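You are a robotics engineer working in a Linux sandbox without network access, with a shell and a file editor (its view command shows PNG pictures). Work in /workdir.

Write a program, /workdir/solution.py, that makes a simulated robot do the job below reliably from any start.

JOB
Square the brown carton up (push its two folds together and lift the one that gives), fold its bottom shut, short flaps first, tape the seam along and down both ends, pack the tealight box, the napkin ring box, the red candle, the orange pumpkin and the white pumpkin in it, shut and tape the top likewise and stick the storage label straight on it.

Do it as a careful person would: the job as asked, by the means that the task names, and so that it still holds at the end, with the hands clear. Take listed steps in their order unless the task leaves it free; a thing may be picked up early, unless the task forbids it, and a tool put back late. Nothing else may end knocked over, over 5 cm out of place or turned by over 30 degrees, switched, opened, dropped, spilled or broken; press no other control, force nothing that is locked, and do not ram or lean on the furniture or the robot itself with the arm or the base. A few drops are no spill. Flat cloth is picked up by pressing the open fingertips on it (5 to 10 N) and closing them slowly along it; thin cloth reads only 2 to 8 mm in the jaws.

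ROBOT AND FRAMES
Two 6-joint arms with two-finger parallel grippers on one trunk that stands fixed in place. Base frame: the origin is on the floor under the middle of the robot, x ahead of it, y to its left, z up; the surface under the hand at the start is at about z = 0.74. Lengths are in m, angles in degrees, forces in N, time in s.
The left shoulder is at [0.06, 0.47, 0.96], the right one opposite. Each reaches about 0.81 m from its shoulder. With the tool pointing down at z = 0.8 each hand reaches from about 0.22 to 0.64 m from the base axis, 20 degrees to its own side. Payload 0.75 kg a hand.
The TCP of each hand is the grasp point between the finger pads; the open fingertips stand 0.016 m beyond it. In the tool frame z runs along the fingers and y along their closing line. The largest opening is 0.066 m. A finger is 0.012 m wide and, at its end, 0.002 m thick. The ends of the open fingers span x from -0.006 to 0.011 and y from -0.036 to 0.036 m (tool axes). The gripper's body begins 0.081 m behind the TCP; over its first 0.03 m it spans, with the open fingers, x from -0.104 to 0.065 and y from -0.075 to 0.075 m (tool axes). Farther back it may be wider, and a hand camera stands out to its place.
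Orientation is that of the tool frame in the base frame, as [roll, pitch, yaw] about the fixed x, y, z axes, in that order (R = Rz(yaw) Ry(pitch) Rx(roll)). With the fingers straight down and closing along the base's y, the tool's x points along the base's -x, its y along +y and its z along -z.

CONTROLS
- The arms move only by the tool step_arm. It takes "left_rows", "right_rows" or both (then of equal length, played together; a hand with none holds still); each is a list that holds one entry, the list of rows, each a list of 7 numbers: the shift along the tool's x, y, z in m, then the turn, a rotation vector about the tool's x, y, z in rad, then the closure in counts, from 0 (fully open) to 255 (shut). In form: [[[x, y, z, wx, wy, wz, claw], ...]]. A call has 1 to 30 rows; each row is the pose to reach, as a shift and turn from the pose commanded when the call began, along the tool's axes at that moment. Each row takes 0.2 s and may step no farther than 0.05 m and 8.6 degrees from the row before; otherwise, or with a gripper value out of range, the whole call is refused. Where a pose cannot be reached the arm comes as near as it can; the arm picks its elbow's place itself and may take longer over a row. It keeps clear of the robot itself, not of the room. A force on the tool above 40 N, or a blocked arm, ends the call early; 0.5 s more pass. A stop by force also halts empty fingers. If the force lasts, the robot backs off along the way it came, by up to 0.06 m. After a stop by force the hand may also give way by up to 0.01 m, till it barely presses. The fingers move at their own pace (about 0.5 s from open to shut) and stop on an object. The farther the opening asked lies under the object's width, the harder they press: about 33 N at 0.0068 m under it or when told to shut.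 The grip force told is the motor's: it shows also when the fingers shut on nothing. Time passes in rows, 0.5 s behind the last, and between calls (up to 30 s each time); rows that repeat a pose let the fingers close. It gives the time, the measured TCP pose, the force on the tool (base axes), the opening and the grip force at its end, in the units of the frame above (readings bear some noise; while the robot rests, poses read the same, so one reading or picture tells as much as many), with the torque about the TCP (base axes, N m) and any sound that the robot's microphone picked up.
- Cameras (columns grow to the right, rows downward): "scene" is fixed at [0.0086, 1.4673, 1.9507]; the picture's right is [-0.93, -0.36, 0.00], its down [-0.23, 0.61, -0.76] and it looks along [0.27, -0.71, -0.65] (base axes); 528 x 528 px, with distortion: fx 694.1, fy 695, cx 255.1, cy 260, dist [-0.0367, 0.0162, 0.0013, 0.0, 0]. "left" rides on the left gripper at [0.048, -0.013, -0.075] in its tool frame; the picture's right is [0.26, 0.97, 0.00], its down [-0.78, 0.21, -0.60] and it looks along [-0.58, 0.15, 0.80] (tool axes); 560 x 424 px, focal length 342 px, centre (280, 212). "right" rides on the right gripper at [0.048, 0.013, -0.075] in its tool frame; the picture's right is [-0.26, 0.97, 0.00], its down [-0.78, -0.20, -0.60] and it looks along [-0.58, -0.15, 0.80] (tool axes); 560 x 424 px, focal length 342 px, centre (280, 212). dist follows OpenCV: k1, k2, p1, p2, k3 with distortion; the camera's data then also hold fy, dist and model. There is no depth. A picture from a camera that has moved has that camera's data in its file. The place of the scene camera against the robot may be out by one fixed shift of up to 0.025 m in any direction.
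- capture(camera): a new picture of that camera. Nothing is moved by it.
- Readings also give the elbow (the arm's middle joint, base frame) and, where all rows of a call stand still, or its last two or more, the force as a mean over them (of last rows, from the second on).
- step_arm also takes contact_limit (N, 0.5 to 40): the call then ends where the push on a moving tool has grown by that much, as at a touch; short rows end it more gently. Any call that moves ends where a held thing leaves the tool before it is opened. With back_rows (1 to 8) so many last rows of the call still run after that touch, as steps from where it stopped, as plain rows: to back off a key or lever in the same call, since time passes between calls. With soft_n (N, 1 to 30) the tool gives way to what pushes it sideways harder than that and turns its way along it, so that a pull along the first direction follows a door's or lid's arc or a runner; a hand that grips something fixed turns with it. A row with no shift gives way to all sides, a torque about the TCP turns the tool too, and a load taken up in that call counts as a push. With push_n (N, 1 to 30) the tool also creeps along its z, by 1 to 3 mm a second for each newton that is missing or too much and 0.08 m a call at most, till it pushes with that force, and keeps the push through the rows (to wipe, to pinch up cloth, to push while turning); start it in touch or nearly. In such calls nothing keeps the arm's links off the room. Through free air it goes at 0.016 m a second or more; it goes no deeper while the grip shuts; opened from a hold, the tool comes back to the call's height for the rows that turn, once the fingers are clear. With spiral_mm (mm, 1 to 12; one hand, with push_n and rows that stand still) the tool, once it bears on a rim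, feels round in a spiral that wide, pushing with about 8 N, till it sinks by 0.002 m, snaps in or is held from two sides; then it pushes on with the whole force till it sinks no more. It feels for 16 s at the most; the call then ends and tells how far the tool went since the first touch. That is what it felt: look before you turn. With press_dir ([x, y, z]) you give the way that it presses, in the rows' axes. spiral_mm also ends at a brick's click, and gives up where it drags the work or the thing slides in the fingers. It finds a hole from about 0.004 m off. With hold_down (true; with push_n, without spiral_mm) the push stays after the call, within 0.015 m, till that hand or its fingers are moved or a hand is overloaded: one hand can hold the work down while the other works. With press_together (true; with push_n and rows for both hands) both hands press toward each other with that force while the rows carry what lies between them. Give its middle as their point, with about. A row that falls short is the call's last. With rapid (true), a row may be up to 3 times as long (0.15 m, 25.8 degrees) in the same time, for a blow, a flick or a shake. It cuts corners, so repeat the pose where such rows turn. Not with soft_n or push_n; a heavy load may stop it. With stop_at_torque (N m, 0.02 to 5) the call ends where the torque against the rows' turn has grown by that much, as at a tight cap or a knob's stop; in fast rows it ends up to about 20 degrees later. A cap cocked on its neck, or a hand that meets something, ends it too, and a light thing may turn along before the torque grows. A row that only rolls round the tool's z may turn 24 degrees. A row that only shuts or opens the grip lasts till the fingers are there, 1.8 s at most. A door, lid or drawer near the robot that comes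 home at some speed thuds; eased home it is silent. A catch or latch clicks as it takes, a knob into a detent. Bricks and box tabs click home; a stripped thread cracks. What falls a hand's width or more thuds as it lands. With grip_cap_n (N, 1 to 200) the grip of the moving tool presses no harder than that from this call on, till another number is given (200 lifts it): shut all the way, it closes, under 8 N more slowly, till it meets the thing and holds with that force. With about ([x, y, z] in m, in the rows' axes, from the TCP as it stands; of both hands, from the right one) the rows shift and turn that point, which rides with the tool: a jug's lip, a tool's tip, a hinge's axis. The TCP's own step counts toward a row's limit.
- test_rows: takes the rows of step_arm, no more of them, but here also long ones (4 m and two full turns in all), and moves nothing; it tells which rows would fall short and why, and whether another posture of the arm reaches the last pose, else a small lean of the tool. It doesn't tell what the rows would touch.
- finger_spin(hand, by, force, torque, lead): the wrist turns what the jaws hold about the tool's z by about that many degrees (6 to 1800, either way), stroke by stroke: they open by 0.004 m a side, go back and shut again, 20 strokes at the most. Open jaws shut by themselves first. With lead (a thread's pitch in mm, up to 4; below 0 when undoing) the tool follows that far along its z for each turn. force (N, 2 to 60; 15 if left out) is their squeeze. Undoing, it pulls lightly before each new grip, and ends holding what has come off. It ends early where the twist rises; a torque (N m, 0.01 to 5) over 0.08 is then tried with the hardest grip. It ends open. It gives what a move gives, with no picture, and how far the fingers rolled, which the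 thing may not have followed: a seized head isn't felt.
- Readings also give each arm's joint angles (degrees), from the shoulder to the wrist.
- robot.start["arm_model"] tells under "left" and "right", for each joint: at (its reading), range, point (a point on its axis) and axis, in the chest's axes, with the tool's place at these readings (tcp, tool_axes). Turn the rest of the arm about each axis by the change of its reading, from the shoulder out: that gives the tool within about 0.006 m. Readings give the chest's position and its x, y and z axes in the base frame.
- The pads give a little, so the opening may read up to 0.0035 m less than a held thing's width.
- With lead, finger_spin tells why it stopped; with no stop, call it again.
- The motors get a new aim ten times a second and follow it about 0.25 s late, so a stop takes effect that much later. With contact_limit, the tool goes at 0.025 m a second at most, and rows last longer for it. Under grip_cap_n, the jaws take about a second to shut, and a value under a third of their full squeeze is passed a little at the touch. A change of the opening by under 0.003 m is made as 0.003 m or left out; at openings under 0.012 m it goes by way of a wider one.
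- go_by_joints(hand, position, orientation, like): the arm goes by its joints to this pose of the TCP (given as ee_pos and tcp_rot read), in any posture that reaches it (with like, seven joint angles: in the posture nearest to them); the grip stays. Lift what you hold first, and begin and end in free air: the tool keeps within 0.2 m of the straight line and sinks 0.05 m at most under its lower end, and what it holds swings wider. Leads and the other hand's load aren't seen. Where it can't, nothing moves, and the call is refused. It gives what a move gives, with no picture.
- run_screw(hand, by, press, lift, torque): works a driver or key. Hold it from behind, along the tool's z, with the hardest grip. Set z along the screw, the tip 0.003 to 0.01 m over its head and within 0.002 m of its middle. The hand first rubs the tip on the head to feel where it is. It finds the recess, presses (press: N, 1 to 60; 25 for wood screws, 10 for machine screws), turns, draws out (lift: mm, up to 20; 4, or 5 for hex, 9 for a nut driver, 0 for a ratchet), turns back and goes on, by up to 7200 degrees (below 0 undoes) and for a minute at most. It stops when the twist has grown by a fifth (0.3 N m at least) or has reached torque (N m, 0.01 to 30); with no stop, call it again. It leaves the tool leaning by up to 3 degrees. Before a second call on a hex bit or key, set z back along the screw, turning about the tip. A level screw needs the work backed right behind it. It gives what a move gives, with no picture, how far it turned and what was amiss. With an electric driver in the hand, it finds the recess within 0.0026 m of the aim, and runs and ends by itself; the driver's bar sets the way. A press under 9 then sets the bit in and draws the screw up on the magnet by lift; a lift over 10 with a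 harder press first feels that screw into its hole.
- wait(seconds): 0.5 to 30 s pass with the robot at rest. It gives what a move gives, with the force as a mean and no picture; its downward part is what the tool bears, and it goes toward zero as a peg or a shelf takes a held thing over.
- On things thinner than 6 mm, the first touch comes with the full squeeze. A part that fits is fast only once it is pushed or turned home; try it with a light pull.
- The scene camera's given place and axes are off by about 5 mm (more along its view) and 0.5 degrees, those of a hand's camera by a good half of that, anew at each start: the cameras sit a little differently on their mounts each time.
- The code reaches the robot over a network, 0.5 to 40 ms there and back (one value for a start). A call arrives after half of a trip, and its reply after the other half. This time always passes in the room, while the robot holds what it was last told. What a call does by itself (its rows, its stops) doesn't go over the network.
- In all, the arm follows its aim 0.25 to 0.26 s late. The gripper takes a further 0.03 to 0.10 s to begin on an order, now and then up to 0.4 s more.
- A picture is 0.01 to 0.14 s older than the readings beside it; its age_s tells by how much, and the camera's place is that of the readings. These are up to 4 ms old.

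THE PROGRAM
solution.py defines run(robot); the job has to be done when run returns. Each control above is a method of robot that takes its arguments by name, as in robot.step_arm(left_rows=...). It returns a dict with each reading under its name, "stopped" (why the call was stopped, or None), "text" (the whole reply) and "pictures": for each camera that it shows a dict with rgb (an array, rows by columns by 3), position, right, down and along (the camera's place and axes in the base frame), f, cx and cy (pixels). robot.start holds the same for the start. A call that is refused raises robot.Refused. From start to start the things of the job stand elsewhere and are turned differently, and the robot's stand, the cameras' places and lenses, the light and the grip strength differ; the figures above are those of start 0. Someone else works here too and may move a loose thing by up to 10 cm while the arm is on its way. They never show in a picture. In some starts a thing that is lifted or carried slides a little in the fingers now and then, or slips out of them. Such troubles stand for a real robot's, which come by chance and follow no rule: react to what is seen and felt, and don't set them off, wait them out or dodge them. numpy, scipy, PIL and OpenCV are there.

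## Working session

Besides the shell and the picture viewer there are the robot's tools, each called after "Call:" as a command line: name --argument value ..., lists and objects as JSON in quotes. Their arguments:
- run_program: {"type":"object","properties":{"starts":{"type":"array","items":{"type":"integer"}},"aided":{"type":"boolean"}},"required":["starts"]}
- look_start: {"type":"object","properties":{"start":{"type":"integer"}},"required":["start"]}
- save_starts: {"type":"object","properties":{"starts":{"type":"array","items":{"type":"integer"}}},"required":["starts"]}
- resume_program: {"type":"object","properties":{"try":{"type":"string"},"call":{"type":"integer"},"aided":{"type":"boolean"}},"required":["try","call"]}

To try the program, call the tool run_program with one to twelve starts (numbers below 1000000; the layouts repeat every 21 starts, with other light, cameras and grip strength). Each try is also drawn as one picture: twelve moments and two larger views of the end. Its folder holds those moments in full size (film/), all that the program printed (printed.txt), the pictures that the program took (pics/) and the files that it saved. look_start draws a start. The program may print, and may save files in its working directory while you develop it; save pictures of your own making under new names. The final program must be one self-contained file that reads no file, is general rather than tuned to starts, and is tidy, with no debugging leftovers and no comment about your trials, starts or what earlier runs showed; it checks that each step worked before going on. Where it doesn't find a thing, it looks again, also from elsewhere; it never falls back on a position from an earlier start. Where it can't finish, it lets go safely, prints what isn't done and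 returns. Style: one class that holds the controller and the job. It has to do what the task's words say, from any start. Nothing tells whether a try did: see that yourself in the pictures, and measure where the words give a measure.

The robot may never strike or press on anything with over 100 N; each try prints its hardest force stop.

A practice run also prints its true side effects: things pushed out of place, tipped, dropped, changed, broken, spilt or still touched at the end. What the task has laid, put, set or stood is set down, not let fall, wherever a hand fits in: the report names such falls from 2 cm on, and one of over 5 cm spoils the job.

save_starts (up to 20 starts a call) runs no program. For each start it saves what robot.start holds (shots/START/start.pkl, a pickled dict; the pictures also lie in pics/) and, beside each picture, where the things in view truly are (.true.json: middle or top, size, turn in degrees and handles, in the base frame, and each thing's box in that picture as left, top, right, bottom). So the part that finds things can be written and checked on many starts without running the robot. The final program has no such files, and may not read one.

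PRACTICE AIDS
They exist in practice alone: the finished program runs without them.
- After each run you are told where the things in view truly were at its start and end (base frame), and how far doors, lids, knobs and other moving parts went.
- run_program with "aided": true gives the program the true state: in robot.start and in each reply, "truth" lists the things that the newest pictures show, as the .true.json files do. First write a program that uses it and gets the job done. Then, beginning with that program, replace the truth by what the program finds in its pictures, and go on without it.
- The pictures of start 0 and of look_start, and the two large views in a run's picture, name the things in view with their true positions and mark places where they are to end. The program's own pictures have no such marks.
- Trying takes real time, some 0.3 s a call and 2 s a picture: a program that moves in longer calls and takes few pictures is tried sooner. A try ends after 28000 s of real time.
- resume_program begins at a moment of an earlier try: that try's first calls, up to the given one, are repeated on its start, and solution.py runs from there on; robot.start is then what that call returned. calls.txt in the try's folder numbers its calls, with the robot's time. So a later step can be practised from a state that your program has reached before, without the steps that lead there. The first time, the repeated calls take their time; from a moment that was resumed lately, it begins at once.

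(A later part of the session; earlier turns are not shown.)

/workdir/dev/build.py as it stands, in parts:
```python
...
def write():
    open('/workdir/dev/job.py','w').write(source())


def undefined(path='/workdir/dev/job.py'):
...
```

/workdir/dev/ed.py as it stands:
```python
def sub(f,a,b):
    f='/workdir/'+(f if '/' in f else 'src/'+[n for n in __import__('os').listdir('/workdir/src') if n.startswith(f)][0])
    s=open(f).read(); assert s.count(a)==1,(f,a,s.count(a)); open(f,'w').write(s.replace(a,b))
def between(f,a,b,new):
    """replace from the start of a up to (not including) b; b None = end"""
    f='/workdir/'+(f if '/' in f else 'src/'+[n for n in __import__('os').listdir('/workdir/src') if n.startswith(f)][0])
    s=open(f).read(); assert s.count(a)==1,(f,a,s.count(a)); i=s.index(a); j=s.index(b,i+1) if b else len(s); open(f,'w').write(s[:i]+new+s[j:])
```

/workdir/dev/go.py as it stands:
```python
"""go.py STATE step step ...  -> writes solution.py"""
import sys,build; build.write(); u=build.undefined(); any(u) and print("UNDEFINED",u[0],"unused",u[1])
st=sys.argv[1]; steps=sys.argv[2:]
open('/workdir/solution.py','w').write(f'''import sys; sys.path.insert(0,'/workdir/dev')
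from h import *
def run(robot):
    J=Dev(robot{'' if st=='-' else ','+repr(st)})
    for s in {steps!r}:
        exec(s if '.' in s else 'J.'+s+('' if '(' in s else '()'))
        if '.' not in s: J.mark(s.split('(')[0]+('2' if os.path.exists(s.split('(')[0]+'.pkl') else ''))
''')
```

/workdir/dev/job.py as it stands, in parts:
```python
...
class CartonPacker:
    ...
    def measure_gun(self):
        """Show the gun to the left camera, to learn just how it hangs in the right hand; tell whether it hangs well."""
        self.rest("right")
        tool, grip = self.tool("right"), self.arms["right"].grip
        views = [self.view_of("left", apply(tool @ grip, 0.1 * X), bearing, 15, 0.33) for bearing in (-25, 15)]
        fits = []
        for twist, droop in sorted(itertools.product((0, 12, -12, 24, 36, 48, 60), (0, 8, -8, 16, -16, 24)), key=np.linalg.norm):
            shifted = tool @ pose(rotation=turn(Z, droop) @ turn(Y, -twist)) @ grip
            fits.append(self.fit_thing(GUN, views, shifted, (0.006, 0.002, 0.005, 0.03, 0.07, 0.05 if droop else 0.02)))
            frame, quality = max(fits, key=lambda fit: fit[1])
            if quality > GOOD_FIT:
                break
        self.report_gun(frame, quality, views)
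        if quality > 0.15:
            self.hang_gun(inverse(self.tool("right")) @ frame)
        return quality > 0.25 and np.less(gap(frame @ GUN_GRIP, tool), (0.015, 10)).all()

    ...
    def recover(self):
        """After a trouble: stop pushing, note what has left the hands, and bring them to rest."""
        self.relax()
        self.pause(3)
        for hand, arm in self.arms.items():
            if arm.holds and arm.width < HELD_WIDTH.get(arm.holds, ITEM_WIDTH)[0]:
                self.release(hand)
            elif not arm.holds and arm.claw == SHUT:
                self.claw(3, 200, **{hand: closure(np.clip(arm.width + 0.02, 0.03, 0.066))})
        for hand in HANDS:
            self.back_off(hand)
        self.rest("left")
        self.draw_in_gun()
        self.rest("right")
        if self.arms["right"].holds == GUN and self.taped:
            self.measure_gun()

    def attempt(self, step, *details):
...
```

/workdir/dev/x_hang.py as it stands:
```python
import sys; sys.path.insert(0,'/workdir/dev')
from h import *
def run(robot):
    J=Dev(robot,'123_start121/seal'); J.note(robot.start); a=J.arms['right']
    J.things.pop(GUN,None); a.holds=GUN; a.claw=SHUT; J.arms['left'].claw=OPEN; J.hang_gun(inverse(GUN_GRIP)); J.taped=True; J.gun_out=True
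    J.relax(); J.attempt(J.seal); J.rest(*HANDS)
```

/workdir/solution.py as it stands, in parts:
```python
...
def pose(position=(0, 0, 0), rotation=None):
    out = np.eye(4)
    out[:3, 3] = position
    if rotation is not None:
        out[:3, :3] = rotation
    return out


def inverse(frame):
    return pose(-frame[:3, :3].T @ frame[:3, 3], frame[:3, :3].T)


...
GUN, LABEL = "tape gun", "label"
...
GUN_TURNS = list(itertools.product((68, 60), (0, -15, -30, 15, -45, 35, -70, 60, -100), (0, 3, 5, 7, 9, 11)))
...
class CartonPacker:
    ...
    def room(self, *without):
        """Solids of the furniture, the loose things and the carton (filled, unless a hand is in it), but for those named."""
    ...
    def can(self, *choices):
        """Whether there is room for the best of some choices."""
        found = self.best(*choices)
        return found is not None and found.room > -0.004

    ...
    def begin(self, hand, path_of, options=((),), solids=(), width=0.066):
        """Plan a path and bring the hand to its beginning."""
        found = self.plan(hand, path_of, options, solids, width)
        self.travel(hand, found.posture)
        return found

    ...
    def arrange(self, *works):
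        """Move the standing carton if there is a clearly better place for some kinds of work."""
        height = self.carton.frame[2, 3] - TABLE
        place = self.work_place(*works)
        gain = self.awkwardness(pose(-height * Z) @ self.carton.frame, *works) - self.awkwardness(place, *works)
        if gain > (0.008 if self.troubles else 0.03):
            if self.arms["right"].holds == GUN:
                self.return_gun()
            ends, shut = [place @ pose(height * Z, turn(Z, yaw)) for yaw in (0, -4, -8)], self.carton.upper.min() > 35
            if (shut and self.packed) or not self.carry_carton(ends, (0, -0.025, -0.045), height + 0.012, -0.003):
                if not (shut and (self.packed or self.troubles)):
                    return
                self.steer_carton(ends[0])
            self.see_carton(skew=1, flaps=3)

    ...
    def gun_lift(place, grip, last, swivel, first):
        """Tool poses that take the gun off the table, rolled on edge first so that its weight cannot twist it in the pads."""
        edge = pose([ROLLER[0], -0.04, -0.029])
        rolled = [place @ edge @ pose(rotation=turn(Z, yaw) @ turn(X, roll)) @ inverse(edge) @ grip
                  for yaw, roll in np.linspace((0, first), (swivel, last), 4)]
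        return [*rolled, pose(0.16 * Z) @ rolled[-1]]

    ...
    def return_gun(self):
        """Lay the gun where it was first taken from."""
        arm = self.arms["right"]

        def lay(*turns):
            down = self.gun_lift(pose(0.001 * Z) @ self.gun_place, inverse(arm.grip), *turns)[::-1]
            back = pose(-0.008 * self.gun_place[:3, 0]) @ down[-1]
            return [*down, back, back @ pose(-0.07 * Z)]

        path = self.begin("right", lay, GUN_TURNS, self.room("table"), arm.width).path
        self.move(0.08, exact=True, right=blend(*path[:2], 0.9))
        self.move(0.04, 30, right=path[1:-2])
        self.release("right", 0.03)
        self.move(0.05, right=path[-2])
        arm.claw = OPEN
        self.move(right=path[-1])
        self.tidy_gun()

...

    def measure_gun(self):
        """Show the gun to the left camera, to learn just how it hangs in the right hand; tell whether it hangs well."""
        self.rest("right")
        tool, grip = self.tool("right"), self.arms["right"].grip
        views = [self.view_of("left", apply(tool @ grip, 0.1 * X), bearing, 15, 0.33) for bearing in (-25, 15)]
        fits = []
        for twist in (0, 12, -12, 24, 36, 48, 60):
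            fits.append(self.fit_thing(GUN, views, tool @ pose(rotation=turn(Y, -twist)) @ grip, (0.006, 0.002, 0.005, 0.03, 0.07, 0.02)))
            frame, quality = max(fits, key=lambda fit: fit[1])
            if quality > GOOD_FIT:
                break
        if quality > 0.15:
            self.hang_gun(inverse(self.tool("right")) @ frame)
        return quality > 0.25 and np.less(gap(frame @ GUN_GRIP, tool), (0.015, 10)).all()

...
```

```bash
cd /workdir/dev; cat > _e.py <<'EOF'
from ed import *
sub('50','''        for twist, droop in sorted(itertools.product((0, 12, -12, 24, 36, 48, 60), (0, 8, -8, 16, -16, 24)), key=np.linalg.norm):
''','''        for twist, droop in itertools.product((0, 12, -12, 24, 36, 48, 60), droops):
''')
sub('50','0.05 if droop else 0.02','0.02')
sub('50','def measure_gun(self):','def measure_gun(self, droops=(0,)):')
sub('90','''        if self.arms["right"].holds == GUN and self.taped:
            self.measure_gun()
''','''        if self.arms["right"].holds == GUN:
            self.measure_gun(droops=(0, 13, -13, 24))
''')
sub('50','''        """Lay the gun where it was first taken from."""
        arm = self.arms["right"]

        def lay(*turns):
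            down = self.gun_lift(pose(0.001 * Z) @ self.gun_place, inverse(arm.grip), *turns)[::-1]
''','''        """Lay the gun where it was first taken from, or slide it there from as near as there is room."""
        arm = self.arms["right"]

        def lay(aside, *turns):
            down = self.gun_lift(pose([0, -aside, 0.001]) @ self.gun_place, inverse(arm.grip), *turns)[::-1]
''')
sub('50','''        path = self.begin("right", lay, GUN_TURNS, self.room("table"), arm.width).path
''','''        for aside in (0, 0.015, 0.05, 0.09):
            choices = "right", lay, [(aside, *turns) for turns in GUN_TURNS], self.room("table"), arm.width
            if self.can(*choices):
                break
        path = self.begin(*choices).path
''')
EOF
python3 _e.py; python3 -c "import build; build.write(); print(build.undefined())"; grep -h "plan right lay \[6" ../runs/10[178]_start*/log.txt ../runs/11[49]_start*/log.txt | awk '{print $NF}' | sort -n | uniq -c | tr '\n' ';'; cp x_hang.py ../solution.py
```

```text
([], [])
      4 2;      2 3;      1 6;      1 10;      3 12;      6 13;      2 16;      2 17;      7 19;     17 20;      4 21;      7 22;      3 23;      3 26;     13 27;     10 28;      3 29;      3 33;      2 34;      2 48;     39 50;
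```

Call:
resume_program --try "122_start121" --call 334 --aided true

```text
start 121: the program ran to its end; ended at 752 s after 83 calls; force stops 0; side effects: none; picture: runs/127_start121/film.png
truly, at the start (base frame, m): brown carton middle [0.334, 0.22, 0.742], turned -90.0 degrees; tealight box middle [0.561, -0.016, 0.758], turned -138.0 degrees; brown carton inside top [0.285, 0.22, 0.828], turned -90.0 degrees; napkin ring box middle [0.564, 0.511, 0.76], turned 162.0 degrees; red candle middle [0.63, 0.305, 0.761], turned 127.0 degrees; orange pumpkin middle [0.373, 0.469, 0.762], turned -108.0 degrees; white pumpkin middle [0.544, 0.411, 0.762], turned 179.0 degrees; storage label middle [0.665, -0.176, 0.815], turned -82.0 degrees; brown carton back wall middle [0.335, 0.05, 0.752], turned to 178.0 degrees (shut 90.0, open 0.0); brown carton back bottom flap middle [0.236, 0.05, 0.752], turned to 0.0 degrees (shut 90.0, open 0.0); brown carton back top flap middle [0.434, 0.051, 0.752], turned to 0.0 degrees (shut 90.0, open 0.0); red tape gun middle [0.407, -0.166, 0.769], turned 2.0 degrees; brown carton left wall middle [0.334, 0.255, 0.749], turned to 2.0 degrees (shut 90.0, open 0.0); brown carton front bottom flap middle [0.236, 0.219, 0.742], turned to 0.0 degrees (shut 90.0, open 0.0); brown carton left top flap middle [0.429, 0.255, 0.749], turned to 0.0 degrees (shut 90.0, open 0.0); brown carton left bottom flap middle [0.239, 0.255, 0.749], turned to 0.0 degrees (shut 90.0, open 0.0)
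truly, at the end (base frame, m): brown carton middle [0.271, -0.031, 0.881], turned -50.0 degrees; tealight box middle [0.549, 0.207, 0.758], turned 150.0 degrees; brown carton inside top [0.338, 0.024, 0.931], turned -50.0 degrees; napkin ring box middle [0.564, 0.511, 0.76], turned 162.0 degrees; red candle middle [0.63, 0.305, 0.761], turned 127.0 degrees; orange pumpkin middle [0.373, 0.469, 0.762], turned -108.0 degrees; white pumpkin middle [0.544, 0.411, 0.762], turned 179.0 degrees; storage label middle [0.665, -0.176, 0.815], turned -82.0 degrees; brown carton left wall middle [0.262, 0.116, 0.881], turned to 87.7 degrees (shut 90.0, open 0.0); brown carton left bottom flap middle [0.289, 0.081, 0.933], turned to 90.0 degrees (shut 90.0, open 0.0); brown carton back bottom flap middle [0.375, 0.047, 0.937], turned to 90.3 degrees (shut 90.0, open 0.0); brown carton back wall middle [0.409, 0.074, 0.881], turned to 92.3 degrees (shut 90.0, open 0.0); red tape gun middle [0.408, -0.171, 0.769], turned 0.0 degrees; brown carton left top flap middle [0.262, 0.116, 0.787], turned to -0.0 degrees (shut 90.0, open 0.0); brown carton front bottom flap middle [0.304, -0.004, 0.937], turned to 90.2 degrees (shut 90.0, open 0.0)
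truly, parts that move: brown carton back wall turns from 90 (shut) to 0 (open) degrees: 178 at the start, 92.3 to 178 on the way, 92.3 at the end; brown carton back bottom flap turns from 90 (shut) to 0 (open) degrees: 0 at the start, 0 to 90.3 on the way, 90.3 at the end; brown carton back top flap turns from 90 (shut) to 0 (open) degrees: 0 at the start, 0 to 1.2 on the way, 1.2 at the end; brown carton left wall turns from 90 (shut) to 0 (open) degrees: 2 at the start, 2 to 87.7 on the way, 87.7 at the end; brown carton front bottom flap turns from 90 (shut) to 0 (open) degrees: 0 at the start, 0 to 90.2 on the way, 90.2 at the end; brown carton left top flap turns from 90 (shut) to 0 (open) degrees: 0 at the start, 0 to 0 on the way, -0 at the end; brown carton left bottom flap turns from 90 (shut) to 0 (open) degrees: 0 at the start, 0 to 90 on the way, 90 at the end; brown carton right wall turns from 90 (shut) to 0 (open) degrees: 87.7 at the start, 87.7 to 87.7 on the way, 87.7 at the end
resumed 364 637.6 568.2
```

```bash
cd /workdir; cp dev/final_122.py solution.py; cut -c1-200 runs/127_start121/log.txt | grep -v "see tape gun" | head -50
```

```text
[366 570s] STEP seal
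[366 570s] plan right lay [0, 68, 0, 11] 6
[371] !! step_arm stopped in row 1 (right hand): the arm was blocked (hand on something outside); the commanded pose is now the measured one []
[373 584s] TROUBLE 1 seal a move fell short: stopped in row 1 (right hand): the arm was blocked (hand on something outside); the commanded pose is now the m @ seal:2595 return_gun:1872 move:636 settle
[375 585s] MARK trouble1
[388 614s] gun fit q0.44 [-9. 18. 12.] [  1.7   8.1 -14. ]
[388 614s]  [  28 -223  201] true [  31 -222  204] sw [ 1 -2] w22.0 F6 q2 -2.0 
[400 633s] carton q0.45 err [-1. -4.  0.] y-0.3 skew -2.3 [87. 90. 87. 90.]
[400 633s]  lw=87.7 C(271 -31 881 y-50 t90)
[400 633s] plan right lay [0.05, 68, 0, 11] 50
[403 663s]  [ -43 -376 -107] true [ -46 -378 -113] sw [ 1 -2] w22.0 F3 q2 -0.2 
[410 675s] gun back 0.0588 0.4301 [0. 0. 1.]
[414 682s] plan right pinch [(0, -1, 25)] 24
[426 708s] gun back 0.0056 1.7763 [0. 0. 1.]
[438 734s] carton q0.46 err [-0. -4.  0.] y-0.4 skew -1.9 [87. 90. 88. 90.]
[438 734s]  rw=87.7 C(271 -31 881 y-50 t90)
[444 744s] tape   .   .   .  65  65  68  67  69  70  70  70  71  72  70  70   .   .   .
[444 744s] tape   .   .   .  47  43  38  31  22  12   7   1  -3  -6  -6  -4   .   .   .
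[444 744s] tape   .   .   .  60  61  62  63  65  64  65  66  64  63  64  64   .   .   .
[444 744s] tape   .   .   .  51  52  50  49  49  48  48  48  47  47   .   .   .   .   .
[444 744s] tape   .   .   .  49  50  52  55  56  57  61  61  63  62  56  56  80  78  77
[444 744s] tape  57  57  54 -19 -18 -16 -12   .   .   .   .   .   .   .   .   .   .   .
[445 746s] MARK seal
```

```bash
cd /workdir; for s in 105 108; do echo $s; awk '{k=substr($4,1,1); if(k=="g" && NR>5) printf "%s(%s) ", $1,$2}' runs/122_start$s/calls.txt; echo; ls runs/122_start$s/film | tr '\n' ' '; done; ls runs/122_start108/pics | grep png | sort -n | awk -F_ '$1>730 && $1<900' | tr '\n' ' '; sed -n '722,760p' runs/122_start108/calls.txt | awk '{printf "%s:%.1f:%s ", $1,$2-p,substr($4,1,2); p=$2}'; echo; sed -n '700,726p' runs/122_start105/calls.txt | awk '{printf "%s:%.1f:%s ", $1,$2-p,substr($4,1,2); p=$2}'
```

```text
105
78(111.2) 79(112.0) 721(1200.6) 722(1201.3) 723(1202.0) 724(1202.7) 
00_0s.png 01_68s.png 02_105s.png 03_159s.png 04_229s.png 05_343s.png 06_478s.png 07_672s.png 08_931s.png 09_1106s.png 10_1312s.png 11_1523s.png 108
419(727.7) 420(728.4) 682(1141.5) 683(1142.2) 706(1192.1) 707(1192.9) 708(1193.6) 709(1194.3) 750(1302.4) 751(1303.2) 753(1306.2) 754(1306.9) 755(1307.6) 756(1308.4) 
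00_0s.png 01_69s.png 02_118s.png 03_176s.png 04_250s.png 05_415s.png 06_578s.png 07_903s.png 08_1056s.png 09_1254s.png 10_1544s.png 11_1792s.png 732_right.png 737_right.png 747_left.png 750_left.png 754_left.png 757_left.png 769_left.png 772_left.png 775_right.png 778_right.png 783_right.png 788_right.png 817_left.png 821_left.png 825_right.png 828_right.png 832_right.png 837_right.png 851_right.png 855_right.png 858_right.png 869_right.png 872_right.png 877_right.png 891_left.png 894_left.png 897_left.png 722:1225.1:ca 723:13.0:st 724:1.0:wa 725:0.0:ca 726:15.1:st 727:2.4:st 728:1.0:wa 729:0.0:ca 730:13.1:st 731:0.7:st 732:0.8:st 733:0.7:st 734:0.0:ca 735:1.5:st 736:2.0:st 737:2.9:st 738:5.4:st 739:4.3:st 740:0.7:st 741:0.8:st 742:0.7:st 743:0.8:st 744:0.7:st 745:0.7:st 746:0.8:st 747:0.7:st 748:0.8:st 749:6.0:st 750:0.7:go 751:0.8:go 752:2.2:st 753:0.8:go 754:0.7:go 755:0.7:go 756:0.8:go 757:3.5:wa 758:1.3:st 759:0.8:st 760:2.0:st 
700:1149.7:st 701:0.9:st 702:0.9:st 703:5.7:st 704:1.1:st 705:1.2:st 706:1.1:st 707:1.1:st 708:1.1:st 709:1.1:st 710:1.1:st 711:1.2:st 712:0.9:st 713:1.1:st 714:1.1:st 715:1.4:st 716:1.5:st 717:3.8:st 718:6.3:st 719:6.5:st 720:11.0:st 721:0.8:go 722:0.7:go 723:0.7:go 724:0.7:go 725:3.5:wa 726:1.2:st 
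```

```bash
cd /workdir/dev; python3 go.py - 'J.LETGO=1' 'J.work()'; df -h /workdir | tail -1
```

```text
/dev/vda        252G   21G   61G  26% /
```

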